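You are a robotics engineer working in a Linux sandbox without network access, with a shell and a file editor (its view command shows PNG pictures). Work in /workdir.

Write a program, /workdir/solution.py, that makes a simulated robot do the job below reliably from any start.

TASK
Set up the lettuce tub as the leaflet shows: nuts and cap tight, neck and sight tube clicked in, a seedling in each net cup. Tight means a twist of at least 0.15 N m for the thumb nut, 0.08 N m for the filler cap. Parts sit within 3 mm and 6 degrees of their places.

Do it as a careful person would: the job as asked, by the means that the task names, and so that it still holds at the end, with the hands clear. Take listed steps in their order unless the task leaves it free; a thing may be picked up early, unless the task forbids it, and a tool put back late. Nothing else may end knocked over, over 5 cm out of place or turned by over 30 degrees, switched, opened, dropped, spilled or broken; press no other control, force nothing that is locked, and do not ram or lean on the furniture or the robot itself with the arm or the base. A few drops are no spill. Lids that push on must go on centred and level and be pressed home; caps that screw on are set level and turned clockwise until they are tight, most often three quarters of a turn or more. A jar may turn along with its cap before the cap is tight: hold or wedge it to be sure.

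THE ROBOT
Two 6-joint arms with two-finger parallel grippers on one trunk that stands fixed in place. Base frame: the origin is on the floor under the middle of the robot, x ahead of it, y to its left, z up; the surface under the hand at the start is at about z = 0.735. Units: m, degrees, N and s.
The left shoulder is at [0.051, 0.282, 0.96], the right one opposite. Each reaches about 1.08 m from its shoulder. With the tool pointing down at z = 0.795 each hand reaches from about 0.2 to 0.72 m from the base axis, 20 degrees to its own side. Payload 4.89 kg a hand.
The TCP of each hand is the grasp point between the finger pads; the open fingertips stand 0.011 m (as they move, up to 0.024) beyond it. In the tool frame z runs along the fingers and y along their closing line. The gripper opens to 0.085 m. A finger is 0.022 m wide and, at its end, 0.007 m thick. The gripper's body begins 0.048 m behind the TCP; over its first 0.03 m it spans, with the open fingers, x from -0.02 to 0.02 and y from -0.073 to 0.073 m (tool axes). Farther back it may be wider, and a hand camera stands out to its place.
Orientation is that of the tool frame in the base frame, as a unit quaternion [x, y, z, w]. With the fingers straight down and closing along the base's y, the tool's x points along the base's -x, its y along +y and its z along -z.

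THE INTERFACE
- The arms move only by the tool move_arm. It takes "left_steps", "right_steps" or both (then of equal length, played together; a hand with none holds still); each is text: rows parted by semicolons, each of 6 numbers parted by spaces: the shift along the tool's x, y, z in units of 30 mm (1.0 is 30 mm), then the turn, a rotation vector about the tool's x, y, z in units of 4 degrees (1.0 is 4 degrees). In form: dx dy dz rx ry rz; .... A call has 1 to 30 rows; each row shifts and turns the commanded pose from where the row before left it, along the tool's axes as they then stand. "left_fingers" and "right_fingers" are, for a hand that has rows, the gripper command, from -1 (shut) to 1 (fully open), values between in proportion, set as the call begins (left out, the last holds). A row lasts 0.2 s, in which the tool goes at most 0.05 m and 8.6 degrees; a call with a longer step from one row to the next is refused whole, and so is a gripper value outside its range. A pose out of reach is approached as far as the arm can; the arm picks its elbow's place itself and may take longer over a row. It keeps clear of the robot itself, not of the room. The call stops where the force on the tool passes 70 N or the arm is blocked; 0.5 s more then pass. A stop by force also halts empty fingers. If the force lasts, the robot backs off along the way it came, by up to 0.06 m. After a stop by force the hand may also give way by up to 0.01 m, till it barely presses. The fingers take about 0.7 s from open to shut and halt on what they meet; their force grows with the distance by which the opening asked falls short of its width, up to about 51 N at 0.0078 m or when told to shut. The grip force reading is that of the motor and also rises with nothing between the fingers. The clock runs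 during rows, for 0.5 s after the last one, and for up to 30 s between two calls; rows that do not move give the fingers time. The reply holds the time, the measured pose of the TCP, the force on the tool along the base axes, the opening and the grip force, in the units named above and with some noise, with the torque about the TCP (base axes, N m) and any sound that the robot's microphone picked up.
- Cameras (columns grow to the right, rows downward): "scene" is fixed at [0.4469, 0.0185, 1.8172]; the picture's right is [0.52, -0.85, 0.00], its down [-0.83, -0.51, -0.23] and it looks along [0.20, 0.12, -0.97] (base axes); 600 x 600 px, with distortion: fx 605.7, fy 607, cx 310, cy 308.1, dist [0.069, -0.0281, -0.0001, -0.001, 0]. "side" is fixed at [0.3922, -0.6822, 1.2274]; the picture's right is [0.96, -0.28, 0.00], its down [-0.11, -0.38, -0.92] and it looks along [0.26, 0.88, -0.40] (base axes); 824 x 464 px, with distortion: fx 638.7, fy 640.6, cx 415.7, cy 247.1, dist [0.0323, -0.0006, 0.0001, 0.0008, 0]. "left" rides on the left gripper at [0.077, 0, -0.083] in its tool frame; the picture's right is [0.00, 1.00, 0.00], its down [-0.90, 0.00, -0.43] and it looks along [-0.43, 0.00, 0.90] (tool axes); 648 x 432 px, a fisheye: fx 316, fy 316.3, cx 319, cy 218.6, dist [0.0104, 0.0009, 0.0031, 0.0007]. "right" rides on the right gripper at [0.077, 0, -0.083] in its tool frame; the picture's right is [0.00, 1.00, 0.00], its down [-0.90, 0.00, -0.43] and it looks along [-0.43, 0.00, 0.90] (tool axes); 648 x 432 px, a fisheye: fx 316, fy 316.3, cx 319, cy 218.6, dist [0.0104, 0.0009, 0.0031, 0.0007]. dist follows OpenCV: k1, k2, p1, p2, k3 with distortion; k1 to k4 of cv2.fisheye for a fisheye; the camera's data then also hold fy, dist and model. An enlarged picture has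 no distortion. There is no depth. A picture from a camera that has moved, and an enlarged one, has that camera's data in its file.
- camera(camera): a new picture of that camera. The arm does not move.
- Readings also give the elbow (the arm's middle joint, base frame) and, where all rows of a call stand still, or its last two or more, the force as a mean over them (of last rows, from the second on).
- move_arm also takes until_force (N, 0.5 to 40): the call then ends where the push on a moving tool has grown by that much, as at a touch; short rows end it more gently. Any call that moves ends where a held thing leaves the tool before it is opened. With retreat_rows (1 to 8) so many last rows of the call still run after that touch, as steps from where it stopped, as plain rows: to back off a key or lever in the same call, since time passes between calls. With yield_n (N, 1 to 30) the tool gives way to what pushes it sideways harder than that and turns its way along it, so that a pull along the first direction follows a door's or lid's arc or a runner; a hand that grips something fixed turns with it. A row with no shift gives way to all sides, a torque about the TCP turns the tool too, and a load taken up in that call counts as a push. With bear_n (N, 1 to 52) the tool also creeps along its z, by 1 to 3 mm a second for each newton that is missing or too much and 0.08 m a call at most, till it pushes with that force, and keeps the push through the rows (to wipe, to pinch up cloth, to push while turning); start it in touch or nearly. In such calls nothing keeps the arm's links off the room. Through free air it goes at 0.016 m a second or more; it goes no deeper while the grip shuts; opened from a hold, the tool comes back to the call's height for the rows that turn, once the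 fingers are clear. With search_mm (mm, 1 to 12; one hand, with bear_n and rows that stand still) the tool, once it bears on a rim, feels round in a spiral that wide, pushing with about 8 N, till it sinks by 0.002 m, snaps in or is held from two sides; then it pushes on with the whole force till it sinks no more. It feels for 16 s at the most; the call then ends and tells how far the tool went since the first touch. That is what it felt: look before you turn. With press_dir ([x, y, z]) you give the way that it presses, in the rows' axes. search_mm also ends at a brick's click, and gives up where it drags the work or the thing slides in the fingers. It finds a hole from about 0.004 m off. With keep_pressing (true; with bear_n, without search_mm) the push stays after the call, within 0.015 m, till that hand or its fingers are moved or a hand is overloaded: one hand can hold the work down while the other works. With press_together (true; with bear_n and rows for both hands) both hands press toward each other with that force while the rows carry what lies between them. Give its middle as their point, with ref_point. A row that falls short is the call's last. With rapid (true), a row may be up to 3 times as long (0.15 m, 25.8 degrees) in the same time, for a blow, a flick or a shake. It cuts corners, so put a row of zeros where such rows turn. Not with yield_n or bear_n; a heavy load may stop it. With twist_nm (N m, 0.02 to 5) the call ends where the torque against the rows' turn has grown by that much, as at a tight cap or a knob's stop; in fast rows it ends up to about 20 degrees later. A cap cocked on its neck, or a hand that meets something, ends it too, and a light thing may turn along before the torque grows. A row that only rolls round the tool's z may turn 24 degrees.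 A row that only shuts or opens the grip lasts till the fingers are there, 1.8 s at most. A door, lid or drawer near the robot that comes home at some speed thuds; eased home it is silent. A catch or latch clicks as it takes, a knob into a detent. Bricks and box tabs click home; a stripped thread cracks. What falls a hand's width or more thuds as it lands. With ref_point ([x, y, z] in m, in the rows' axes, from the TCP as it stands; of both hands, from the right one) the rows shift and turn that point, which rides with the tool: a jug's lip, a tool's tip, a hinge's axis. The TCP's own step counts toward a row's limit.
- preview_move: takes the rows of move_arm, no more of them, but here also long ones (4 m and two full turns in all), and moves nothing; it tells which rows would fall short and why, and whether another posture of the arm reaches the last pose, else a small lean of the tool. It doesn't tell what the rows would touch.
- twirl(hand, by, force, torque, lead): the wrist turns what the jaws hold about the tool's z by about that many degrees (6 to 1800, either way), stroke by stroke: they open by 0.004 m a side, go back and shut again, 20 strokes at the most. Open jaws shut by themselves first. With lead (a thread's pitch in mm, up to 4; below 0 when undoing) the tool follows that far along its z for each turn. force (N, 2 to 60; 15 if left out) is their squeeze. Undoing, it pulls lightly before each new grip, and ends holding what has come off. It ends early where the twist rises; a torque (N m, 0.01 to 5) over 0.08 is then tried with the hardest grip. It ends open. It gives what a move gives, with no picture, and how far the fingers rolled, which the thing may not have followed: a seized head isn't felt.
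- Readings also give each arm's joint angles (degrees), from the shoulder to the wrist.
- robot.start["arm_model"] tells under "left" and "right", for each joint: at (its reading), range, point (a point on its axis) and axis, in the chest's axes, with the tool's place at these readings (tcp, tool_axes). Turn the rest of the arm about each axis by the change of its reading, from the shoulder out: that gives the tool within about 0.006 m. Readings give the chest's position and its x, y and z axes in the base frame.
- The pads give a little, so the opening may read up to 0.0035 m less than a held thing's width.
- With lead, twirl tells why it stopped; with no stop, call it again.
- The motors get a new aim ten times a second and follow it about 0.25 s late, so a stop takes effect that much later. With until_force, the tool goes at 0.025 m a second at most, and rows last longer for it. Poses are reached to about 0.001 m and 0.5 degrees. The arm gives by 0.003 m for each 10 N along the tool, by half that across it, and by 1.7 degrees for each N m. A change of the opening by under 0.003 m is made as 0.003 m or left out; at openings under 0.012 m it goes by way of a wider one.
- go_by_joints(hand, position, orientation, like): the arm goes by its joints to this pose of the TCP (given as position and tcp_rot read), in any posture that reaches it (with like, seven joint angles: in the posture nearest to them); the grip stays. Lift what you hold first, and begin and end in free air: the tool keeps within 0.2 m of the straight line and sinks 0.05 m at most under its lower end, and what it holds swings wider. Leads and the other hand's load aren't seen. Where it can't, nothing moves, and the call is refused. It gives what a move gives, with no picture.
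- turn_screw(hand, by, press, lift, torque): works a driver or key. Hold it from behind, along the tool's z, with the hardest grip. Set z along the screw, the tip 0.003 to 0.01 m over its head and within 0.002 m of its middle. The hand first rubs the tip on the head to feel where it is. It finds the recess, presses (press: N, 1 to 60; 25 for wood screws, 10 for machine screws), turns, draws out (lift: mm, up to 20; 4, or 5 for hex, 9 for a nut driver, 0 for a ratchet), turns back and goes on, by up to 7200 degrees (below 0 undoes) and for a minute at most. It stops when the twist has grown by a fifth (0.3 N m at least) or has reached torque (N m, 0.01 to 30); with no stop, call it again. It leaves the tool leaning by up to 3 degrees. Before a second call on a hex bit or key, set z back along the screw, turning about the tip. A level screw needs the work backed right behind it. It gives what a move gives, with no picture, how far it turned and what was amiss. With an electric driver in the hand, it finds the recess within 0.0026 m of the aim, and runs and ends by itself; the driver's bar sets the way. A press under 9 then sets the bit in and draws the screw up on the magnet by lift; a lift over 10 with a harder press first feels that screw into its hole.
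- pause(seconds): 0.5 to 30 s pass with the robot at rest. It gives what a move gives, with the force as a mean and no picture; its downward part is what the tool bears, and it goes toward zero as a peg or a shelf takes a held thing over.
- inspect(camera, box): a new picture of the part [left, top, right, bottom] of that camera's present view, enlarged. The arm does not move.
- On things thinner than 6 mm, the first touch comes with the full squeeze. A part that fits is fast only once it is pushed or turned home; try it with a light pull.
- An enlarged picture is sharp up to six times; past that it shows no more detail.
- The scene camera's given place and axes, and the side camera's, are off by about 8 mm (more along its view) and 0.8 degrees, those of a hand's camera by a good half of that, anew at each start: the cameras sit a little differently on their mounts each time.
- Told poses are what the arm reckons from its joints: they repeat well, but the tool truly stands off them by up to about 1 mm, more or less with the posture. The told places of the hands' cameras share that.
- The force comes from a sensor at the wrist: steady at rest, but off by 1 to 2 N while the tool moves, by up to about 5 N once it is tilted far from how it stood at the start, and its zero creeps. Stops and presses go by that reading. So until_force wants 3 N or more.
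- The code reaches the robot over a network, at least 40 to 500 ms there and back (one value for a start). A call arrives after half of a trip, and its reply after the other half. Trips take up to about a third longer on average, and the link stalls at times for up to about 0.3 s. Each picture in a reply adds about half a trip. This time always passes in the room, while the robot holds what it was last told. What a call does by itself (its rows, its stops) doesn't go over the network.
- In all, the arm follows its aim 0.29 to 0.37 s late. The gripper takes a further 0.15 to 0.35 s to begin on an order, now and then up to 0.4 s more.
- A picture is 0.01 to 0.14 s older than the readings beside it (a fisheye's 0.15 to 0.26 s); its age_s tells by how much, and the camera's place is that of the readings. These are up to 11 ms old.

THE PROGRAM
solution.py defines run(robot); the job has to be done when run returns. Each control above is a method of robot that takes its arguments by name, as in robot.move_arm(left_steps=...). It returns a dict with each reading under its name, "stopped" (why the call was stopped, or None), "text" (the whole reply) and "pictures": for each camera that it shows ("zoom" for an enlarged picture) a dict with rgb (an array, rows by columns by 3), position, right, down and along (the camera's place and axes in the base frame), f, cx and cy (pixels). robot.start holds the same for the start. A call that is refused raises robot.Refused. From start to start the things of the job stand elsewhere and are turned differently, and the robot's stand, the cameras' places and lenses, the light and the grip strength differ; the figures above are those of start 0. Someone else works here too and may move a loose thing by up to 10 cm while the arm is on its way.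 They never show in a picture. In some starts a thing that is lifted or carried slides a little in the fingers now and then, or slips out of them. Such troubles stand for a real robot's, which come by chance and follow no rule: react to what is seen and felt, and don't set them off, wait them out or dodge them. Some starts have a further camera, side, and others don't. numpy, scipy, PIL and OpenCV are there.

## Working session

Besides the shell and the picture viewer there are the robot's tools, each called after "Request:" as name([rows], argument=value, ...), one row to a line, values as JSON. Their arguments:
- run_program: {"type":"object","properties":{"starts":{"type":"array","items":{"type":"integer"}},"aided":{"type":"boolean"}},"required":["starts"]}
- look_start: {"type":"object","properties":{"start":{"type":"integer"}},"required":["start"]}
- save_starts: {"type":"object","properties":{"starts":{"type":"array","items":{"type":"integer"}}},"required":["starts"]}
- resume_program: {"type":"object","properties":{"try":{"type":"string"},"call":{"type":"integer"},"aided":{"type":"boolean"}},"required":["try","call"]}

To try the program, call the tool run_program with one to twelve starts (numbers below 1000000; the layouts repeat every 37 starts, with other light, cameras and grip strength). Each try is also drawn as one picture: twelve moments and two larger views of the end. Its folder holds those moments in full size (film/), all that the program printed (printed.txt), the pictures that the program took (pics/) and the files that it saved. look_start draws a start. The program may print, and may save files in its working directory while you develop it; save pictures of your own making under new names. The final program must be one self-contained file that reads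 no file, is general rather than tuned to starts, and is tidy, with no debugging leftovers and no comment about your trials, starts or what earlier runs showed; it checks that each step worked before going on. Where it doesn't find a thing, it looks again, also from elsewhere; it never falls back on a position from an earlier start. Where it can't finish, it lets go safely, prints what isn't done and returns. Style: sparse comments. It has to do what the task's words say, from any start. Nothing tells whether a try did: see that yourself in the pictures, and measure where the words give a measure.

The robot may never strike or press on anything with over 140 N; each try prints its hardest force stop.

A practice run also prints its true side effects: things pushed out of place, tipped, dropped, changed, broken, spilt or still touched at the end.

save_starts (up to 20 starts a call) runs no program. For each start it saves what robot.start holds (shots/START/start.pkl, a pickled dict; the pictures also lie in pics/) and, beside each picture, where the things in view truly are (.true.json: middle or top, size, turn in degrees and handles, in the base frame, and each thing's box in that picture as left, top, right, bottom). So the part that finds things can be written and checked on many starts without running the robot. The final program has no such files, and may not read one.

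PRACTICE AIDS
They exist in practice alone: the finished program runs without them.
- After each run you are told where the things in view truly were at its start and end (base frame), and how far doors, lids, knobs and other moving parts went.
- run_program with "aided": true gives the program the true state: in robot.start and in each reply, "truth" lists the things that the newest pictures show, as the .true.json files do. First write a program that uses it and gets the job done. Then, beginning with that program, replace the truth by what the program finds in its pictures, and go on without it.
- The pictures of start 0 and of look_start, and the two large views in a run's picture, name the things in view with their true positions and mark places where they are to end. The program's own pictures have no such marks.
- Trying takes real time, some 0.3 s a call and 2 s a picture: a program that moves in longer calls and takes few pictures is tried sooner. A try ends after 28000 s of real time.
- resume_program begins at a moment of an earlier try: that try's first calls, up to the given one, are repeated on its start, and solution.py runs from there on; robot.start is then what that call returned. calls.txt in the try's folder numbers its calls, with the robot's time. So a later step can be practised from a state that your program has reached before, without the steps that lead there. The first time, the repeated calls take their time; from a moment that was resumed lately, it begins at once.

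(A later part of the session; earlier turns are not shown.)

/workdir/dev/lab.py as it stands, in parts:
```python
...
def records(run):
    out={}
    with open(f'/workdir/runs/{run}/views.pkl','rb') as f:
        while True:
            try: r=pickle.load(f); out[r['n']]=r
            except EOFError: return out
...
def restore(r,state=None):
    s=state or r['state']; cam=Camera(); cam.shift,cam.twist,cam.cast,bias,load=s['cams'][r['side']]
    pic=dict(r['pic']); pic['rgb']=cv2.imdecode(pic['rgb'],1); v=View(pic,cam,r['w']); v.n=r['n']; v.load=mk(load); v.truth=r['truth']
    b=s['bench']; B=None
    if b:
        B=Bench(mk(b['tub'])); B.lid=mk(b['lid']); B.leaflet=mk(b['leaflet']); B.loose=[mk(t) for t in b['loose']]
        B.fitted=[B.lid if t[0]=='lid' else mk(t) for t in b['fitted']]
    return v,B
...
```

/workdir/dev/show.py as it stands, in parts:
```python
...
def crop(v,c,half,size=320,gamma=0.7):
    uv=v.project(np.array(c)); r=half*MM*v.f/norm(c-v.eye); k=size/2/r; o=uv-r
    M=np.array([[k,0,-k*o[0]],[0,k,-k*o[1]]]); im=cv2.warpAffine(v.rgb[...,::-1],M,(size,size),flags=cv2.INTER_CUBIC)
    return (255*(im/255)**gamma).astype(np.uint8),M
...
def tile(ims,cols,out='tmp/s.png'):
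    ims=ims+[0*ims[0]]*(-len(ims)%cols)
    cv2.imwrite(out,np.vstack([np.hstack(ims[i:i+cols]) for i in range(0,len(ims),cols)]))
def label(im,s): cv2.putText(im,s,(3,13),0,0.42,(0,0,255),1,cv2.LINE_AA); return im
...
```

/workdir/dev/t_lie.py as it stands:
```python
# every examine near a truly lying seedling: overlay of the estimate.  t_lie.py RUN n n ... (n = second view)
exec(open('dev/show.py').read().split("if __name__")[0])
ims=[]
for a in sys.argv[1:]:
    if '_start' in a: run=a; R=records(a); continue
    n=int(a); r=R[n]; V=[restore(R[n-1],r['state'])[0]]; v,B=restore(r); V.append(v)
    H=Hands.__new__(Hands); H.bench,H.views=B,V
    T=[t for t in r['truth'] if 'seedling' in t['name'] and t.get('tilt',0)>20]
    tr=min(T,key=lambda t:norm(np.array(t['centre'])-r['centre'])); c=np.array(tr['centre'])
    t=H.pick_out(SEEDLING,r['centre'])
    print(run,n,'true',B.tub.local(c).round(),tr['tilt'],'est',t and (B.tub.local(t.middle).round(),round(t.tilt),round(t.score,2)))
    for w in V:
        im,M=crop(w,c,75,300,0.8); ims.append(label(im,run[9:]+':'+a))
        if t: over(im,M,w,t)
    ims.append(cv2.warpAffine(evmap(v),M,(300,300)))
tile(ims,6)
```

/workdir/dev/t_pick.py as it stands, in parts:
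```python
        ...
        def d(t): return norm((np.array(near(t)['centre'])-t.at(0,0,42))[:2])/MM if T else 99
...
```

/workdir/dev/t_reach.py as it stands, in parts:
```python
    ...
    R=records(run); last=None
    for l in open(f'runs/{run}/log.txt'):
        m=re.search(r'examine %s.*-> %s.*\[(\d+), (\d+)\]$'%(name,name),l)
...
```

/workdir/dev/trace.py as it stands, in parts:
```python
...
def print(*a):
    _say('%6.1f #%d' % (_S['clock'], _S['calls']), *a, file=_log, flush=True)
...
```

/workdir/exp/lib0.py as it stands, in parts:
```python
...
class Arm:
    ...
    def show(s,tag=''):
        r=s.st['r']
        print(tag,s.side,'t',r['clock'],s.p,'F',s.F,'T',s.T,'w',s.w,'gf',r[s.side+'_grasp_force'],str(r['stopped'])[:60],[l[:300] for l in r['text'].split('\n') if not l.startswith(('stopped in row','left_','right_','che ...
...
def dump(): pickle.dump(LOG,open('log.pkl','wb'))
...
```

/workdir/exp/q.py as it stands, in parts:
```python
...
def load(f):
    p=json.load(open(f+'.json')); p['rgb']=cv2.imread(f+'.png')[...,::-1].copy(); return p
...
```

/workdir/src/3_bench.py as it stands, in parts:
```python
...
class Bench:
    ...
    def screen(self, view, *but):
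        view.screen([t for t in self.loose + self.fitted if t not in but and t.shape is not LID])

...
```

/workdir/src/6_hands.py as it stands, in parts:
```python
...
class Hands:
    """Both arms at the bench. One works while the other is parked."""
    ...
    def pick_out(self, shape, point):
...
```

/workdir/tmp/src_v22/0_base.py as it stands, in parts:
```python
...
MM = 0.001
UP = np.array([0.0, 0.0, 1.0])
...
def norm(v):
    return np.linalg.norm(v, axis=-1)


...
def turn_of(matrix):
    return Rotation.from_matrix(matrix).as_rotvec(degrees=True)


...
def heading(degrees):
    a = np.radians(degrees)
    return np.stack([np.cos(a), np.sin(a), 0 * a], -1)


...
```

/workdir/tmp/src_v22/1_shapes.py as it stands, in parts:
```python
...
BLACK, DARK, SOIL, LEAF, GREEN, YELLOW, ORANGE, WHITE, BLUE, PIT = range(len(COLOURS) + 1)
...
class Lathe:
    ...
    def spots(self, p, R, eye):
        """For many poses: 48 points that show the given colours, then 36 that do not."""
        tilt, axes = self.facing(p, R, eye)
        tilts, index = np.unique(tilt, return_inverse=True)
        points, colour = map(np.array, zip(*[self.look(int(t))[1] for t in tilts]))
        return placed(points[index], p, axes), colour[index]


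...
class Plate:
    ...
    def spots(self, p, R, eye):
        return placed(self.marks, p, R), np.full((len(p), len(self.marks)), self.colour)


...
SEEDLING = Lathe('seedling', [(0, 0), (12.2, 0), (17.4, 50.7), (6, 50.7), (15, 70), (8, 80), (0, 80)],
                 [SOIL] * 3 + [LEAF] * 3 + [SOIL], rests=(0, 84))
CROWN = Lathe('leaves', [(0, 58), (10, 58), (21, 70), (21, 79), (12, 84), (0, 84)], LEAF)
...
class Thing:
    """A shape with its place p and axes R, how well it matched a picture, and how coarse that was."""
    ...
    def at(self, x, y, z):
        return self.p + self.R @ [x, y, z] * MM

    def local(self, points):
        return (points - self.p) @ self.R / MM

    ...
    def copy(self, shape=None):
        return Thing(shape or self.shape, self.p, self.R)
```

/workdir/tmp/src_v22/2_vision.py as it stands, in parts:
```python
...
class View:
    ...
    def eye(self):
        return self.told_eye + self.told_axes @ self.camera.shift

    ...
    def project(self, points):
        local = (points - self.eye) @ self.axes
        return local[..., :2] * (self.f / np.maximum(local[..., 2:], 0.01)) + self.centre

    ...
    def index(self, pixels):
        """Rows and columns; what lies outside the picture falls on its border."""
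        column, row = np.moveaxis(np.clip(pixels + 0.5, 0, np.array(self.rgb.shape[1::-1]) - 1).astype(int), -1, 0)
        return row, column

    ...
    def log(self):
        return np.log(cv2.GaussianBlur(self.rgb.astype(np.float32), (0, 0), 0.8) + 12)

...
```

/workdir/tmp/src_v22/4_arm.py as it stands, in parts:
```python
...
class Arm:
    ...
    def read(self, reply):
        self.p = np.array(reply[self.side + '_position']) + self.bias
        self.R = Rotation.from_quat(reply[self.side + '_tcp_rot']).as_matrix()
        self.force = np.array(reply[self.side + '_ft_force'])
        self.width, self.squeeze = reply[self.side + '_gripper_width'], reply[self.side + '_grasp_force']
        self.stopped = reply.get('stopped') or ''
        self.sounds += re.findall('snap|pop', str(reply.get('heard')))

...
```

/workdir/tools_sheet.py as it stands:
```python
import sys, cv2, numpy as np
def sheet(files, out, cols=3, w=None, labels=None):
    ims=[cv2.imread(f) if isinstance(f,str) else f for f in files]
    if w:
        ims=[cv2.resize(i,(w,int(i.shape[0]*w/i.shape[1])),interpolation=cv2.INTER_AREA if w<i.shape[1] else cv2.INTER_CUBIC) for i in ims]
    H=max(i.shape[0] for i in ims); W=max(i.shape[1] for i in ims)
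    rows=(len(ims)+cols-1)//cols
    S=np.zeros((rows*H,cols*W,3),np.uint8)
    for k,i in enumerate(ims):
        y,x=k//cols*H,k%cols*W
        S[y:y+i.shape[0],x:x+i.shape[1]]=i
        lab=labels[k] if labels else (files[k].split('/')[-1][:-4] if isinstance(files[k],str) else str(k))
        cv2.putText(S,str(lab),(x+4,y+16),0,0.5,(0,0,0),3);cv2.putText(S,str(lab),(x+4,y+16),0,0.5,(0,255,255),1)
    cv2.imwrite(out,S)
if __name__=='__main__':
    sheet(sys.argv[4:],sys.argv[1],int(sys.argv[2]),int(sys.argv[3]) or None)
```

```bash
cd /workdir && grep -c "HEARD.*pop" runs/02[0-3]*/log.txt | grep -v ':0'; echo searches; grep "search_mm" runs/02[1-3]*/log.txt | sed -e 's/runs.0//' -e 's/_start/\//' -e 's/.log.txt: *//' -e "s/{'bear_n': //" -e 's/the [a-z]* tool went since the first touch//' -e 's/F \[[^]]*\]//' | cut -c1-170; python3 - <<'E'
exec(open('dev/lab.py').read())
R=records('023_start51')
last=None
for n in range(93,161):
    r=R[n]; v,B=restore(r)
    if n==93:
        print('tub',B.tub.p,turn_of(B.tub.R),'lid',B.lid.p,turn_of(B.lid.R))
        for t in r['truth']:
            if 'lid' in t['name']: print(t)
    for t in r['truth'] or []:
        c=B.tub.local(np.array(t['centre']))
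        if 'seedl' in t['name'] and c[1]>140 and c[0]>120 and (last is None or norm(c-last)>1): print(n,r['call'],c.round(),t['tilt']); last=c
E
python3 dev/show.py 023_start51 h45 93
```

```text
runs/023_start51/log.txt:1
searches
22/12#106 move l 8 8, 'search_mm': 4} [ -0.1 127.9  40.5]  w25.6 g45.1 stopped in row 8 (left hand): it sank and bears again, or is held from two  : [-0.0004, 0.0004, -0.
22/12#130 move l 8 8, 'search_mm': 4} [   1.3 -128.8   39.1]  w24.8 g43.8 stopped in row 8 (left hand): it sank and bears again, or is held from two  : [0.0004, 0.0009, -
22/13#85 move l 8 8, 'search_mm': 4} [ 0.3  0.1 32.6]  w12.0 g52.1 stopped in row 8 (left hand): it sank and bears again, or is held from two  : [0.0006, -0.0002, -0.0143
22/13#133 move r 8 8, 'search_mm': 4} [   3.8 -127.2   43.8]  w24.1 g52.4 stopped in row 8 (right hand): it sank and bears again, or is held from two : [0.002, 0.0003, 0.
22/13#180 move r 8 8, 'search_mm': 4} [ -49.7 -101.7   57.1]  w17.9 g51.9  : [0.0005, -0.0014, -0.0049]
22/14#109 move l 8 8, 'search_mm': 4} [  0.6 128.   39.3]  w24.0 g48.6 stopped in row 8 (left hand): it sank and bears again, or is held from two  : [-0.0009, -0.0003, -0
22/15#168 move l 8 8, 'search_mm': 4} [ -0.3 129.3  38.4]  w25.0 g40.6 stopped in row 8 (left hand): it sank and bears again, or is held from two  : [0.0, 0.0002, -0.0055
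22/16#98 move l 8 8, 'search_mm': 4} [ -0.7 128.   40.2]  w25.6 g48.8 stopped in row 8 (left hand): it sank and bears again, or is held from two  : [-0.0011, -0.0004, -0.
22/16#192 move r 8 8, 'search_mm': 4} [ -53.8 -101.3   55.5]  w17.3 g48.8  : [-0.0021, 0.0011, -0.0051]
22/17#87 move l 8 8, 'search_mm': 4} [-1.2  1.2 39.8]  w11.9 g46.0  : [-0.0012, 0.0008, -0.0012]
22/17#88 move l 8 8, 'search_mm': 4} [ 0.6  0.6 38.7]  w11.9 g46.0  : [0.002, -0.0007, -0.0011]
22/17#152 move l 8 8, 'search_mm': 4} [   1.2 -125.9   39.8]  w25.5 g46.2 stopped in row 8 (left hand): it sank and bears again, or is held from two  : [-0.0007, 0.0004, 
22/18#54 move r 8 8, 'search_mm': 4} [ -58.1 -101.2   44.2]  w4.8 g39.5  : [-0.0006, -0.0002, -0.0008]
22/18#55 move r 8 8, 'search_mm': 4} [ -57.6 -101.4   43.3]  w4.8 g39.7  : [0.0004, -0.0002, -0.001]
22/18#63 move r 8 8, 'search_mm': 4} [ -58.  -101.1   42. ]  w4.8 g39.5  : [-0.0004, 0.0002, -0.0008]
22/18#64 move r 8 8, 'search_mm': 4} [ -58.1 -101.4   41. ]  w4.8 g39.4  : [-0.0002, 0.0, -0.0008]
22/18#70 move r 8 8, 'search_mm': 4} [ -55.8 -100.3   39.6]  w4.8 g39.8  : [0.0001, 0.0003, -0.0008]
22/18#71 move r 8 8, 'search_mm': 4} [ -56.  -100.7   38.9]  w4.8 g39.5  : [-0.0001, -0.0006, -0.0007]
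22/18#133 move l 8 8, 'search_mm': 4} [ 0.1 -1.6 32.8]  w12.2 g42.7  : [0.0002, -0.0017, -0.0013]
22/18#157 move l 8 8, 'search_mm': 4} [ -0.4 128.3  39.8]  w25.8 g43.2 stopped in row 8 (left hand): it sank and bears again, or is held from two  : [-0.0021, 0.0011, -0.
22/18#186 move l 8 8, 'search_mm': 4} [   1.4 -128.2   40.8]  w24.1 g43.2 stopped in row 8 (left hand): it sank and bears again, or is held from two  : [-0.0007, 0.0008, 
22/18#226 move r 8 8, 'search_mm': 4} [ -52.5 -102.1   57. ]  w18.0 g42.9  : [0.0, -0.0006, -0.0049]
22/19#55 move r 8 8, 'search_mm': 4} [ -51.1 -101.5   20.5]  w4.8 g33.3 stopped in row 8 (right hand): it sank and bears again, or is held from two : [0.0047, 0.0012, -0.
22/19#101 move l 8 8, 'search_mm': 4} [  0.4 127.8  39.2]  w24.4 g36.8 stopped in row 8 (left hand): it sank and bears again, or is held from two  : [-0.0012, -0.0001, -0
22/19#175 move l 8 8, 'search_mm': 4} [-51.9 -98.   56.6]  w17.7 g36.6 stopped in row 8 (left hand): it sank and bears again, or is held from two  : [-0.0006, 0.0023, -0.
23/38#176 move l 8 8, 'search_mm': 4} [ -0.3 128.2  39.9]  w24.2 g38.3 stopped in row 8 (left hand): it sank and bears again, or is held from two  : [-0.0011, -0.0004, -0
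23/38#201 move r 8 8, 'search_mm': 4} [  -0.7 -127.8   39.5]  w24.2 g38.3 stopped in row 8 (right hand): it sank and bears again, or is held from two : [0.0005, 0.0004, -
23/38#252 move l 8 8, 'search_mm': 4} [ -54.  -103.7   65.4]  w17.5 g37.7  : [-0.0032, -0.0034, -0.0049]
23/40#124 move l 8 8, 'search_mm': 4} [ 0.1  0.5 33.5]  w12.1 g40.7 stopped in row 8 (left hand): it sank and bears again, or is held from two  : [0.0005, 0.0002, -0.0133
23/40#169 move l 8 8, 'search_mm': 4} [ -2.4 126.8  38.9]  w23.9 g41.2 stopped in row 8 (left hand): it sank and bears again, or is held from two  : [-0.0015, -0.0005, -0
23/40#189 move l 8 8, 'search_mm': 4} [   0.2 -128.7   39.2]  w25.1 g40.8 stopped in row 8 (left hand): it sank and bears again, or is held from two  : [-0.001, 0.0012, -
23/42#250 move l 8 8, 'search_mm': 4} [-55.6 -97.9  65.2]  w17.6 g43.2 stopped in row 8 (left hand): it sank and bears again, or is held from two  : [-0.0025, 0.0019, -0.
23/49#101 move l 8 8, 'search_mm': 4} [ -0.5 129.2  39.8]  w25.5 g46.1 stopped in row 8 (left hand): it sank and bears again, or is held from two  : [-0.0004, -0.0003, -0
23/49#190 move l 8 8, 'search_mm': 4} [  -1.1 -128.1   39.6]  w24.1 g45.6 stopped in row 8 (left hand): it sank and bears again, or is held from two  : [-0.0025, -0.0013,
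23/51#104 move l 8 8, 'search_mm': 4} [ 0.7  0.4 32.5]  w12.1 g43.6 stopped in row 8 (left hand): it sank and bears again, or is held from two  : [0.0005, 0.0002, -0.0137
23/51#131 move l 8 8, 'search_mm': 4} [ -0.6 129.   39.7]  w24.0 g43.9 stopped in row 8 (left hand): it sank and bears again, or is held from two  : [-0.0006, -0.0001, -0
23/51#426 move r 8 8, 'search_mm': 4} [ 51.9 -97.6  46.2]  w34.8 g34.4  : [-0.0036, 0.001, 0.0005] HEARD 'pop'
23/53#136 move l 8 8, 'search_mm': 4} [  0.3 126.8  39.5]  w24.4 g41.7 stopped in row 8 (left hand): it sank and bears again, or is held from two  : [-0.0008, -0.0006, -0
23/53#169 move l 8 8, 'search_mm': 4} [  -0.1 -128.3   40.4]  w25.6 g42.2 stopped in row 8 (left hand): it sank and bears again, or is held from two  : [-0.0003, 0.0003, 
tub [0.76 0.08 0.82] [ 0.01  0.   -0.79] lid [0.76 0.08 0.82] [ 0.    0.   -0.04]
{'name': 'holed tub lid', 'centre': [0.762, 0.08, 0.83], 'size': [0.284, 0.174, 0.028], 'yaw': -90.0, 'tilt': 0, 'foot_top_z': [0.816, 0.844]}
93 419 [196. 171. -46.] 91
```

View /workdir/tmp/s.png

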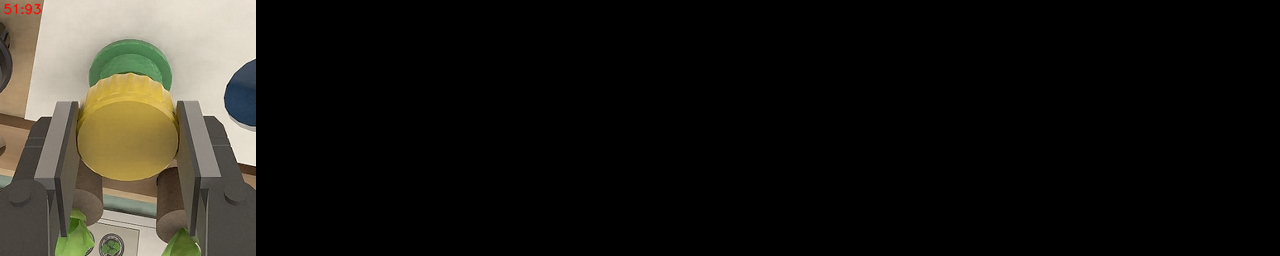

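```bash
cd /workdir && python3 - <<'E'
exec(open('dev/lab.py').read())
R=records('023_start51')
last=None
for n in range(8,94):
    r=R[n]; v,B=restore(r)
    if not B: continue
    for t in r['truth'] or []:
        c=B.tub.local(np.array(t['centre']))
        if 'seedl' in t['name'] and c[1]>140 and c[0]>120 and (last is None or norm(c-last)>1): print(n,r['call'],c.round(),t['tilt']); last=c
E
awk '/#76 /,/#104 /' runs/023_start51/log.txt | grep -v -e adjusted -e ' view ' | cut -c1-150; grep -h -B3 -A3 "load cap" runs/02[23]*/log.txt | grep -c .; for r in runs/02[23]*; do grep -A14 "load cap" $r/log.txt | grep -e until_force | tail -1 | cut -c1-130; done
```

```text
8 17 [168. 176. -30.] 0
26 85 [196. 171. -46.] 91
        #76 move l 6  [ 40.9 293.5 -22.9] F [ 0. -0. -2.] w12.1 g43.5 
        #77 move l 4  [ 41.2 293.5   2.4] F [ 0.  0. -2.] w12.1 g43.7 
        #78 move l 9  [ 29.5 205.9  82.4] F [ 0.  0. -1.] w12.1 g43.2 
        #79 move l 3 {'fingers': -0.43} [ 29.6 206.1  82. ] F [0. 0. 0.] w24.5 g0.0 
 158.2 #79 DROPPED lid 9 21 [ 30.1 205.7  54.7]
        #80 move l 1 {'fingers': -1.0} [ 29.6 206.1  82. ] F [0. 1. 0.] w0.0 g32.1 
 160.0 #80 Trying again: the hand did not arrive (dropped: the held thing left the tool).
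        #81 move l 9  [ 29.1 206.2 131.4] F [ 0. -0. -1.] w0.0 g32.9 
        #82 move l 1 {'fingers': -0.25} [ 29.  206.2 131.4] F [ 0. -0. -1.] w32.0 g0.0 
        #83 move l 4  [ 29.4 207.4 191.4] F [0. 1. 1.] w32.0 g0.0 
        #84 move l 4 {'fingers': 1.0} [ 29.8 206.8 200.6] F [0. 0. 0.] w85.2 g0.0 
        #86 move l 6 {'fingers': 1.0} [ 41.6 293.6 184.8] F [ 0. -0.  0.] w85.2 g0.0 
        #88 move l 9 {'fingers': 1.0} [ 41.4 293.2 185.7] F [1. 0. 1.] w85.2 g0.1 
 175.4 #89 align lid 0.94 lid@[ 20.2 230.4 -22. ] t18 s0.71
 175.4 #89 examine lid@[ 41.3 293.2 -54.4] t0 s0.75 -> lid@[ 20.2 230.4 -22. ] t18 s0.71 [27, 28]
 175.4 #89 plan lid@[ 20.2 230.4 -22. ] t18 s0.71 0 -> left lean 0 width 12 open 32 lack 0.0 cost 1.8 lid@[0. 0. 6.] t0 s0.00 0.0s
        #90 move l 5 {'fingers': -0.25} [ 19.5 239.4  59.4] F [0. 0. 0.] w32.5 g0.1 
 178.8 #91 align lid 1.06 lid@[ 22.  230.5 -22.1] t18 s0.71
 178.8 #91 confirm lid@[ 22.  230.5 -22.1] t18 s0.74 [ 1.75  0.07 -0.03] shows 0.73
        #92 move l 3  [ 22.3 238.2  60.2] F [-1.  0.  0.] w32.5 g0.1 
        #93 move l 3  [ 22.3 239.4  59.2] F [ 0. -0. -0.] w32.5 g0.1 
        #94 move l 3  [ 21.6 239.4  60. ] F [ 0. -0. -0.] w32.5 g0.1 
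        #95 move l 16 {'until_force': 5} [ 21.4 238.2   4.2] F [-0. -0.  0.] w32.5 g0.1 
        #96 move l 3  [ 21.7 238.8   4.3] F [ 1. -1.  0.] w32.5 g0.0 
        #97 move l 3  [ 21.8 239.    3.3] F [ 0. -0. -0.] w32.5 g0.1 
        #98 move l 1 {'fingers': -1.0} [ 21.7 239.    3.4] F [ 0. -0.  0.] w12.1 g43.6 
        #99 move l 4  [ 22.4 238.6  29.1] F [ 0. -0. -2.] w12.1 g43.8 
        #100 move l 19  [-0.4  0.8 74.1] F [ 1. -0. -1.] w12.1 g43.9 
        #101 move l 3  [-0.3  0.5 73.7] F [ 1. -0. -1.] w12.1 g43.6 
        #102 move l 8 {'until_force': 4} [-0.4  0.6 53.2] F [ 1.  1. -1.] w12.1 g43.9 
        #103 move l 13 {'until_force': 4} [ 0.3  0.5 49.7] F [ 1. -0. -2.] w12.1 g43.8 stopped in row 3 (left hand): the force on the tool changed by 
        #104 move l 8 {'bear_n': 8, 'search_mm': 4} [ 0.7  0.4 32.5] F [-0.  0.  1.] w12.1 g43.6 stopped in row 8 (left hand): it sank and bears again
103
        #239 move l 12 {'until_force': 4} [ 54.7 -99.   44.6] F [-1. -0.  1.] w34.8 g29.7 stopped in row 10 (left hand): the force
        #259 move r 12 {'until_force': 4} [ 52.2 -99.7  45.7] F [-0.  0.  2.] w34.0 g28.3 stopped in row 9 (right hand): the force
        #332 move r 12 {'until_force': 4} [  53.4 -101.2   46. ] F [ 1.  1. -0.] w34.9 g24.5 stopped in row 9 (right hand): the fo
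        #242 move r 12 {'until_force': 4} [  52.2 -100.4   45.4] F [-1.  1.  0.] w34.9 g47.5 stopped in row 10 (right hand): the f
        #213 move r 12 {'until_force': 4} [ 52.9 -94.8  46. ] F [0. 1. 2.] w34.3 g25.8 stopped in row 12 (right hand): the force o
        #261 move r 12 {'until_force': 4} [  52.4 -100.1   45.6] F [-2.  1.  0.] w34.3 g41.3 stopped in row 10 (right hand): the f
        #219 move r 12 {'until_force': 4} [ 54.  -99.6  45.2] F [-1.  0.  0.] w34.7 g35.3 stopped in row 10 (right hand): the forc
        #381 move l 12 {'until_force': 4} [  53.8 -100.3   45.3] F [-2.  1.  5.] w34.7 g33.4 
        #378 move l 12 {'until_force': 4} [  55.4 -100.2   52. ] F [ 1.  2. -0.] w34.7 g24.1 stopped in row 9 (left hand): the for
        #342 move r 12 {'until_force': 4} [  51.7 -100.3   45.5] F [ 1.  1. -1.] w34.8 g41.6 stopped in row 12 (right hand): the f
        #376 move l 12 {'until_force': 4} [  53.4 -100.4   45.4] F [ 1. -0. -1.] w34.8 g26.9 stopped in row 12 (left hand): the fo
        #425 move r 12 {'until_force': 4} [ 55.5 -98.8  48.6] F [-2.  1. -2.] w34.8 g34.1 stopped in row 8 (right hand): the force
        #393 move r 12 {'until_force': 4} [ 53.3 -99.8  45.3] F [ 0.  0. -0.] w34.8 g40.4 stopped in row 12 (right hand): the forc
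```

```bash
cd /workdir
python3 - <<'E'
exec(open('dev/show.py').read().split("if __name__")[0])
R=records('023_start40'); ims=[]
for n in range(108,200):
    r=R[n]; v,B=restore(r)
    T=[t for t in r['truth'] if 'cup' in t['name'] and t['tilt']>20 and t['centre'][2]>0.83]
    if not T: continue
    c=np.array(T[0]['centre']); uv=v.project(c)
    if min(uv)<60 or max(uv)>590 or v.blind[v.index(uv)] or (n>113 and n<135): continue
    im,M=crop(v,c,70,256,0.7); ims.append(label(im,'%d %s t%d'%(n,B.tub.local(c).round(),T[0]['tilt'])))
    if len(ims)==10: break
tile(ims,5)
E
for r in runs/02[23]*; do grep -A9 "confirm seedling.* t0 " $r/log.txt | grep "fingers': -0.24" | sed 's/.* g\([0-9.]*\).*/\1/' | tr '\n' ' '; echo -n '| '; done
```

```text
| 0.7 0.1 0.8 0.2 | 0.1 1.7 1.9 1.6 0.5 0.2 | 0.9 0.8 0.7 0.1 1.5 | 0.3 0.6 0.5 0.2 0.7 0.3 | 1.0 0.6 0.8 0.7 0.1 0.2 | 1.0 0.7 2.1 2.4 0.2 | 0.2 1.3 0.2 0.5 0.2 | 0.6 1.0 0.6 0.8 1.0 0.3 | 0.8 1.3 0.9 0.9 0.7 0.4 0.2 0.3 0.6 | 0.8 0.6 1.0 0.2 0.7 0.5 0.6 | 0.2 0.7 0.3 0.8 | 0.6 0.8 0.1 0.2 0.5 | 0.7 1.0 0.9 1.0 0.9 0.6 0.5 0.7 0.6 | 
```

View /workdir/tmp/s.png

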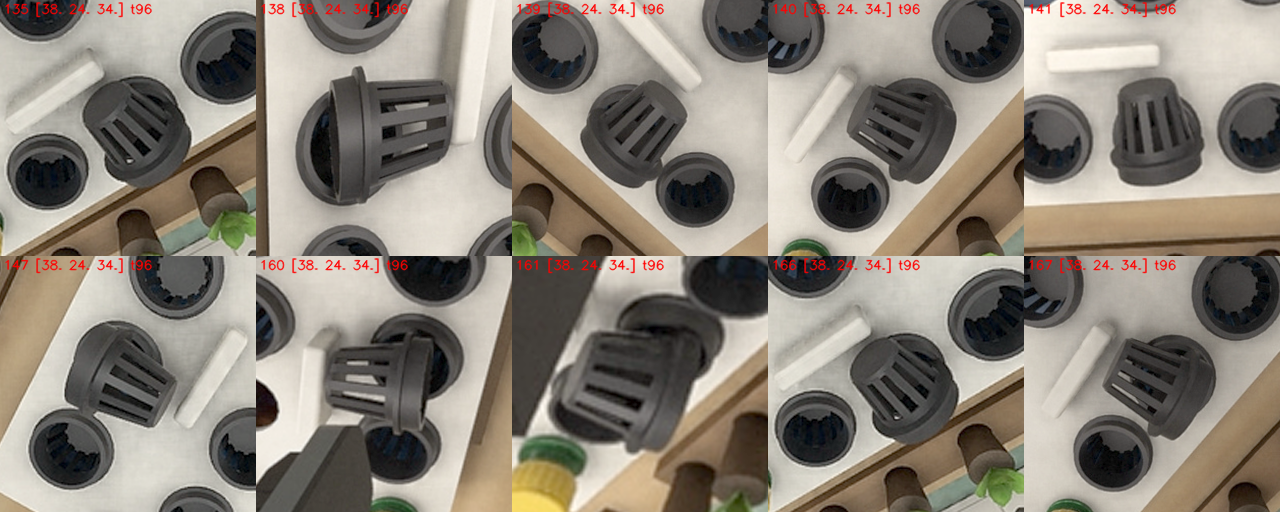

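```bash
cd /workdir && python3 - <<'E'
exec(open('dev/show.py').read().split("if __name__")[0])
ims=[]
for run,n in (('023_start42',163),('023_start51',154),('023_start40',423),('023_start40',449)):
    R=records(run); r=R[n]; v,B=restore(r)
    T=[t for t in r['truth'] if 'seedling' in t['name'] and t.get('tilt',0)>20]
    tr=min(T,key=lambda t:norm(np.array(t['centre'])-r['centre'])); c=np.array(tr['centre']); print(B.tub.local(c),tr['tilt'])
    im,M=crop(v,c,75,300,0.8); ims.append(im)
    L=np.log(cv2.GaussianBlur(v.rgb.astype(np.float32),(0,0),1.5)+12)-v.camera.cast; red,green,blue=np.moveaxis(L,-1,0); light=L.mean(-1); light-=np.percentile(light[~v.blind],70)
    red,blue=red-green,blue-green; cc,s,_=heading(-43.); al,ac=cc*red+s*blue,cc*blue-s*red
    for x,lo,hi in ((al,0.05,0.45),(ac,-0.12,0.08),(al+0.15*light,-0.1,0.3),(light,-2,0)):
        g=np.clip((x-lo)/(hi-lo)*255,0,255).astype(np.uint8); ims.append(cv2.warpAffine(cv2.applyColorMap(g,cv2.COLORMAP_JET),M,(300,300)))
tile(ims,5)
E
```

```text
[121.2  -68.59 -53.87] 84
[132.01 -46.26 -58.01] 84
[ 138.95 -112.35  -53.85] 84
[205.37 -22.17 -48.86] 116
```

View /workdir/tmp/s.png

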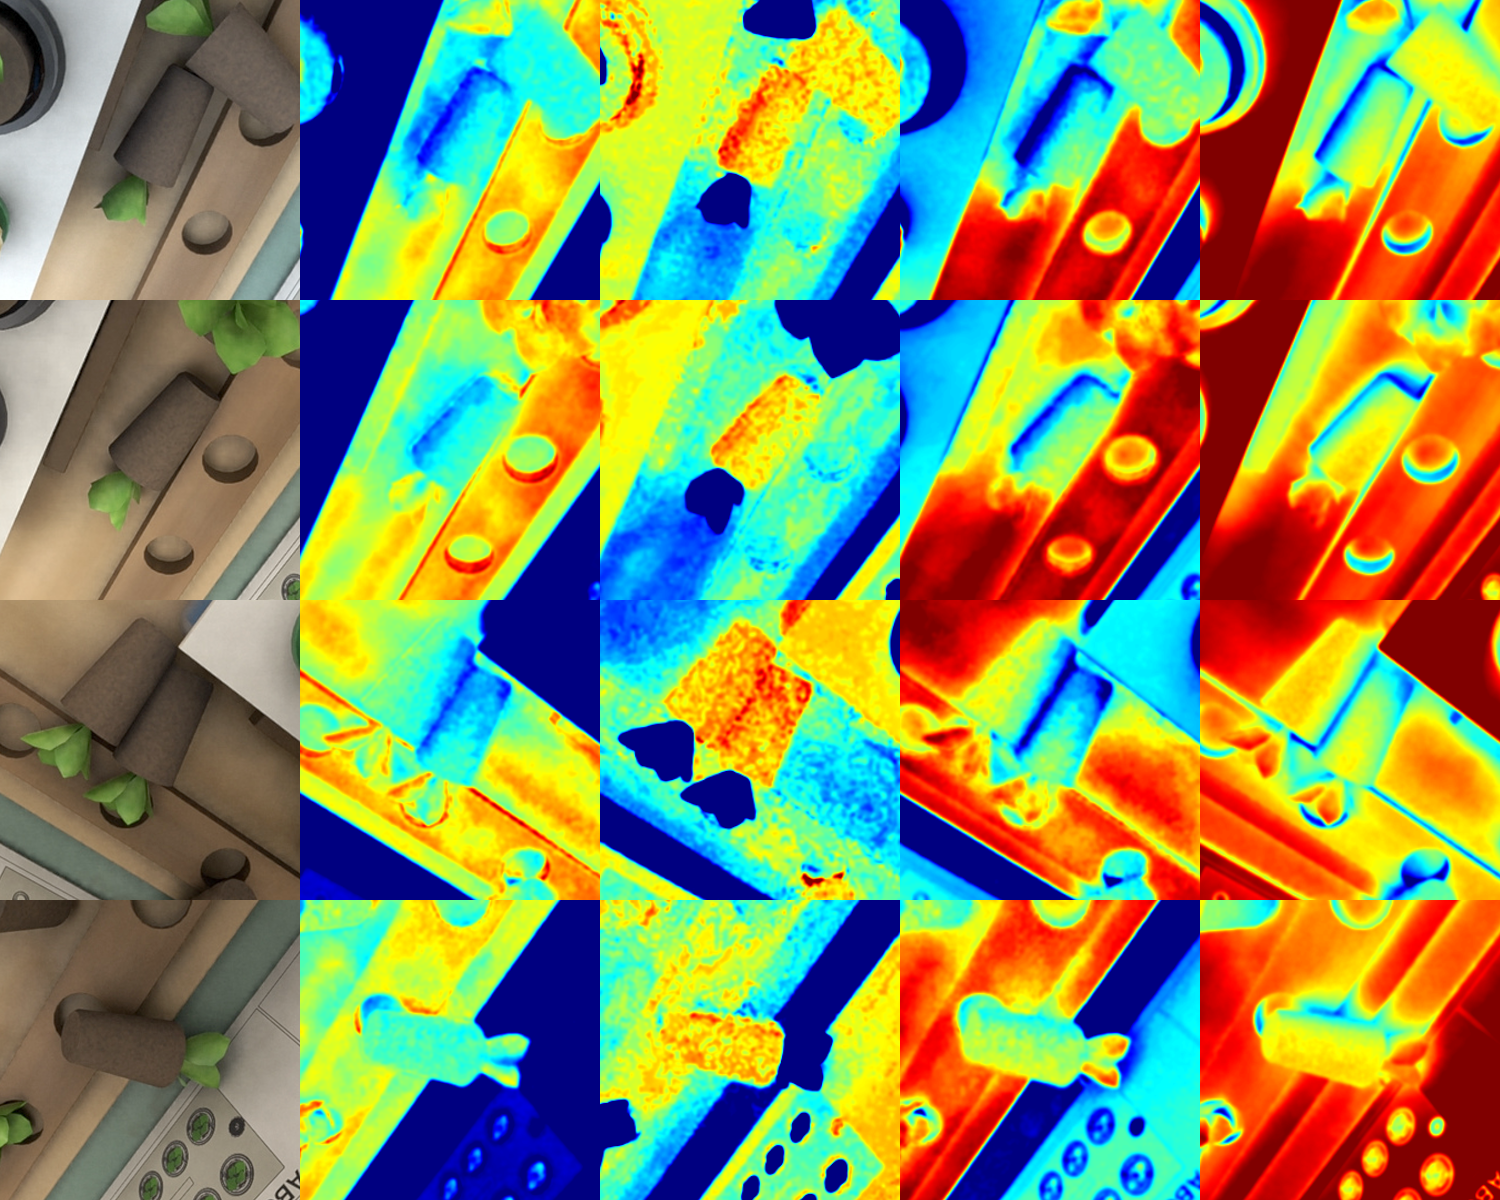

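```bash
cd /workdir && cat > dev/t_soil.py <<'E'
exec(open('dev/lab.py').read())
import re
out={}
for run in sorted(x[5:] for x in glob.glob('runs/02[0-3]_*')):
    R=records(run); ns=[]
    for l in open(f'runs/{run}/log.txt'):
        m=re.search(r'examine seedling.*-> seedling.* t0 .*\[(\d+), (\d+)\]$',l)
        if m: ns+=[int(m[1]),int(m[2])]
    ns=ns[:14]+list(range(7,10))+list(range(15,19))
    for n in ns:
        r=R[n]; v,B=restore(r,R[max(n,19)]['state'])
        L=v.log()-v.camera.cast; red,green,blue=np.moveaxis(L,-1,0); light=L.mean(-1); light-=np.percentile(light[~v.blind][::7],70)
        F=np.stack([red-green,blue-green,light],-1)
        for t in r['truth'] or []:
            if 'seedl' not in t['name'] or t['tilt']>3 or t['centre'][2]>0.8: continue
            th=Thing(SEEDLING,np.array(t['centre'])-0.0405*UP,np.eye(3))
            P,C=SEEDLING.spots(th.p[None],th.R[None],v.eye); P,C=P[0],C[0]; idx=v.index(v.project(P))
            if v.blind[idx].any(): continue
            inner=(np.arange(84)<48)&(C==SOIL)&(v.evidence[LEAF][idx]<60)&(P[:,2]>th.p[2]+0.012)
            ring=th.p+MM*np.array([q*heading(a) for q in (22,28,36) for a in np.arange(0.,360,20)])+0.009*UP
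            v.screen([Thing(SEEDLING,np.array(u['centre'])-0.0405*UP,np.eye(3)).copy(s) for u in r['truth'] if 'seedl' in u['name'] for s in(SEEDLING,CROWN)]); j=v.index(v.project(ring)); k=v.hidden[j]==0
            o=out.setdefault((run,r['side']),[[],[]]); o[0].append(F[idx][inner]); o[1].append(F[j][k])
out={k:[np.concatenate(x) for x in v] for k,v in out.items()}
pickle.dump(out,open('tmp/soil.pkl','wb'))
E
python3 dev/t_soil.py && python3 - <<'E'
exec(open('dev/lab.py').read())
np.set_printoptions(precision=3)
out=pickle.load(open('tmp/soil.pkl','rb')); c,s,_=heading(-43.)
for k,(a,b) in out.items():
    f=lambda x:(c*x[:,0]+s*x[:,1],c*x[:,1]-s*x[:,0],x[:,2])
    al,ac,li=f(a); bl,bc,bi=f(b); sh=(bl+0.15*bi<0.16)&(bl>0.08)&(bi<-0.3)&(abs(bc)<0.07)
    print(k[0][1:3],k[0][9:],k[1][0],'%.3f'%np.median(al),np.percentile(ac,[15,50,85]),'| %.2f'%sh.mean(),np.percentile(bc[sh],[50,85]) if sh.sum()>5 else '')
E
```

```text
20 1 l 0.182 [-0.016  0.009  0.036] | 0.12 [-0.026 -0.003]
20 1 r 0.207 [-0.025 -0.001  0.024] | 0.12 [-0.001  0.015]
20 10 l 0.189 [-0.018  0.008  0.032] | 0.10 [-0.016  0.01 ]
20 10 r 0.217 [-0.024 -0.006  0.013] | 0.05 [-0.026 -0.017]
20 2 l 0.190 [-0.018  0.004  0.024] | 0.03 [-0.001  0.013]
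20 2 r 0.206 [-0.03  -0.007  0.019] | 0.07 [0.022 0.031]
20 3 l 0.196 [-0.023 -0.     0.026] | 0.01 [-0.037 -0.014]
20 3 r 0.216 [-0.034 -0.007  0.017] | 0.04 
20 5 r 0.242 [-0.036 -0.01   0.012] | 0.02 [-0.009  0.003]
20 5 l 0.227 [-0.034 -0.006  0.014] | 0.04 [-0.017  0.003]
20 8 l 0.190 [-0.024 -0.003  0.033] | 0.08 [-0.027 -0.001]
20 8 r 0.210 [-0.043 -0.011  0.029] | 0.10 [-0.016  0.023]
20 9 l 0.199 [-0.024  0.001  0.028] | 0.01 [-0.014  0.03 ]
20 9 r 0.241 [-0.028 -0.002  0.02 ] | 0.00 
21 10 l 0.189 [-0.022  0.006  0.032] | 0.05 [-0.     0.016]
21 10 r 0.215 [-0.03  -0.003  0.017] | 0.05 [-0.022 -0.012]
21 2 l 0.188 [-0.022  0.002  0.025] | 0.03 [-0.004  0.006]
21 2 r 0.207 [-0.034 -0.004  0.015] | 0.08 [0.019 0.026]
21 3 l 0.195 [-0.031  0.     0.028] | 0.02 [-0.02  -0.006]
21 3 r 0.213 [-0.03  -0.     0.022] | 0.03 
21 5 l 0.221 [-0.033 -0.005  0.021] | 0.05 [-0.026 -0.002]
21 5 r 0.237 [-0.033 -0.008  0.014] | 0.01 
21 6 l 0.192 [-0.043 -0.     0.028] | 0.04 [0.005 0.015]
21 6 r 0.220 [-0.045 -0.006  0.032] | 0.11 [0.002 0.032]
22 12 l 0.191 [-0.016  0.01   0.036] | 0.08 [-0.022  0.002]
22 12 r 0.182 [-0.03  -0.012  0.013] | 0.04 [-0.022 -0.01 ]
22 13 l 0.200 [-0.032 -0.005  0.025] | 0.04 [-0.027 -0.006]
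22 13 r 0.212 [-0.027 -0.004  0.009] | 0.03 [-0.008  0.017]
22 14 l 0.190 [-0.019  0.003  0.029] | 0.09 [-0.036 -0.006]
22 14 r 0.200 [-0.03  -0.     0.021] | 0.04 [0.01  0.035]
22 15 l 0.198 [-0.023  0.003  0.036] | 0.03 [-0.028 -0.006]
22 15 r 0.234 [-0.04  -0.007  0.023] | 0.04 [-0.019  0.009]
22 16 l 0.200 [-0.026 -0.003  0.022] | 0.02 [-0.022  0.009]
22 16 r 0.249 [-0.043 -0.006  0.008] | 0.03 [0.001 0.02 ]
22 17 l 0.203 [-0.027  0.004  0.032] | 0.03 [-0.015  0.022]
22 17 r 0.225 [-0.026  0.     0.025] | 0.06 [0.01  0.024]
22 18 l 0.219 [-0.029  0.001  0.026] | 0.16 [-0.022  0.002]
22 18 r 0.212 [-0.042 -0.013  0.016] | 0.04 [-0.028 -0.016]
22 19 l 0.209 [-0.027 -0.005  0.013] | 0.09 [-0.009  0.009]
22 19 r 0.231 [-0.029 -0.006  0.013] | 0.02 
23 38 l 0.179 [-0.015  0.013  0.04 ] | 0.10 [-0.026 -0.   ]
23 38 r 0.193 [-0.026  0.003  0.024] | 0.16 [0.012 0.022]
23 40 l 0.212 [-0.024  0.004  0.024] | 0.07 [-0.014  0.012]
23 40 r 0.258 [-0.033 -0.008  0.009] | 0.00 
23 42 l 0.190 [-0.02  -0.     0.023] | 0.06 [-0.011  0.007]
23 42 r 0.217 [-0.019  0.001  0.023] | 0.02 [-0.015 -0.009]
23 49 l 0.189 [-0.011  0.012  0.038] | 0.08 [-0.035 -0.006]
23 49 r 0.208 [-0.038 -0.007  0.015] | 0.06 [0.002 0.027]
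23 51 r 0.212 [-0.029 -0.008  0.016] | 0.03 [-0.018  0.001]
23 51 l 0.201 [-0.024  0.     0.023] | 0.19 [-0.021 -0.001]
23 53 r 0.218 [-0.042 -0.014  0.006] | 0.16 [-0.016  0.003]
23 53 l 0.201 [-0.043 -0.005  0.02 ] | 0.03 [-0.008  0.008]
```

```bash
cd /workdir && cp -r src tmp/src_v23 && cat dev/sub.py && cat > dev/t_lie2.py <<'E'
# errors of pick_out on truly lying seedlings
exec(open('dev/lab.py').read())
import re,os
if not os.path.exists('tmp/lie.pkl'):
    cases=[]
    for run in sorted(x[5:] for x in glob.glob('runs/02[3-9]_*')):
        R=records(run); seen={}
        for l in open(f'runs/{run}/log.txt'):
            m=re.search(r'examine seedling.*\[(\d+), (\d+)\]$',l)
            if not m: continue
            r=R[int(m[2])]; T=[t for t in r['truth'] or [] if 'seedl' in t['name'] and t['tilt']>20]
            if not T: continue
            tr=min(T,key=lambda t:norm(np.array(t['centre'])-r['centre'])); c=np.array(tr['centre'])
            if norm(c-r['centre'])>0.035: continue
            k=tuple((c/0.01).round()); seen[k]=seen.get(k,0)+1
            if seen[k]<=3: cases.append((run,R[int(m[1])],r,tr))
    pickle.dump(cases,open('tmp/lie.pkl','wb'))
E=[]
for run,r1,r,tr in pickle.load(open('tmp/lie.pkl','rb')):
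    V=[restore(r1,r['state'])[0]]; v,B=restore(r); V.append(v); c=np.array(tr['centre'])
    H=Hands.__new__(Hands); H.bench,H.views=B,V
    t=H.pick_out(SEEDLING,r['centre']); d=(t.at(0,0,41)-c)/MM if t else np.full(3,99); E.append(norm(d))
    print('%s:%d (%s) %s'%(run[9:],r['n'],','.join('%.0f'%x for x in B.tub.local(c)),'d%.0f,%.0f t%.0f/%.0f s%.2f'%(norm(d[:2]),d[2],t.tilt,tr['tilt'],t.score) if t else 'None'),end=' | ',flush=True)
print('\n',len(E),'median %.1f'%np.median(E),'<4: %d  <7: %d'%(np.sum(np.array(E)<4),np.sum(np.array(E)<7)))
E
time python3 dev/t_lie2.py
```

```text
def sub(f, pairs):
    f='/workdir/src/'+f if '/' not in f else f
    s=open(f).read()
    for a,b in pairs:
        assert s.count(a)==1,(f,a[:70],s.count(a))
        s=s.replace(a,b)
    open(f,'w').write(s)
38:161 (224,81,-66) d1,4 t85/84 s0.77 | 38:167 (-248,121,-66) d2,3 t85/84 s0.73 | 38:175 (224,81,-66) d1,4 t85/84 s0.79 | 38:202 (224,81,-66) d1,4 t85/84 s0.78 | 40:414 (-16,51,24) d4,-0 t82/81 s0.65 | 40:423 (139,-112,-54) d3,0 t85/84 s0.73 | 40:425 (135,-146,-52) d3,-2 t87/80 s0.68 | 40:427 (139,-112,-54) d33,2 t81/84 s0.69 | 40:433 (113,-1,-28) None | 40:436 (135,-146,-52) d2,0 t81/80 s0.72 | 40:438 (139,-112,-54) d14,4 t102/84 s0.69 | 40:440 (135,-146,-52) d2,0 t81/80 s0.73 | 40:446 (113,-1,-28) None | 40:449 (205,-22,-49) d1,4 t115/116 s0.77 | 40:467 (205,-22,-49) d7,-13 t92/116 s0.66 | 40:474 (205,-22,-49) d1,4 t115/116 s0.74 | 40:497 (113,-1,-28) None | 40:536 (-205,-62,-64) d2,4 t100/84 s0.89 | 40:551 (132,-50,-56) d5,3 t92/84 s0.67 | 40:578 (132,-50,-56) d4,5 t84/84 s0.67 | 40:613 (115,-9,-49) None | 40:616 (115,-9,-49) None | 40:618 (115,-9,-49) None | 40:625 (140,-146,-52) d2,0 t81/80 s0.74 | 40:640 (140,-146,-52) d2,0 t80/80 s0.66 | 40:661 (140,-146,-52) d1,1 t80/80 s0.64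 | 42:163 (121,-69,-54) d27,2 t95/84 s0.61 | 42:169 (120,-68,-54) None | 42:172 (134,-11,-47) None | 42:178 (116,-68,-54) None | 42:184 (134,-11,-47) d4,1 t111/103 s0.73 | 42:196 (134,-11,-47) None | 42:205 (114,-67,-54) d9,5 t103/84 s0.58 | 42:230 (114,-67,-54) None | 42:249 (114,-67,-54) None | 42:262 (-204,-58,-64) d1,1 t85/84 s0.77 | 49:171 (219,23,-59) d2,-3 t87/82 s0.89 | 49:177 (-34,56,30) d1,0 t72/71 s0.57 | 49:183 (219,23,-59) d0,1 t83/82 s0.86 | 49:189 (-34,56,30) d1,0 t72/71 s0.61 | 49:213 (-34,56,30) None | 49:240 (219,23,-59) d0,2 t83/82 s0.84 | 51:154 (132,-46,-58) d1,4 t85/84 s0.63 | 51:160 (196,171,-46) d5,-8 t85/91 s0.63 | 51:171 (196,171,-46) d2,-3 t95/92 s0.73 | 51:174 (132,-46,-58) d1,4 t86/84 s0.72 | 51:180 (196,171,-46) None | 51:246 (196,167,-46) d4,-6 t96/91 s0.64 | 51:251 (196,166,-46) d3,-4 t95/93 s0.72 | 51:262 (197,157,-47) None | 51:422 (197,157,-47) d2,-4 t98/92 s0.67 | 51:497 (197,157,-47) None | 51:511 (198,148,-49) d1,2 t108/106 s0.65 | 53:174 (-180,-24,-64) d1,1 t89/84 s0.83 | 53:181 (-180,-24,-64) d1,1 t85/84 s0.77 | 53:206 (-180,-24,-64) d1,1 t85/84 s0.75 | 
 56 median 4.7 <4: 23  <7: 33
real	0m25.456s
user	0m25.438s
sys	0m0.216s
```

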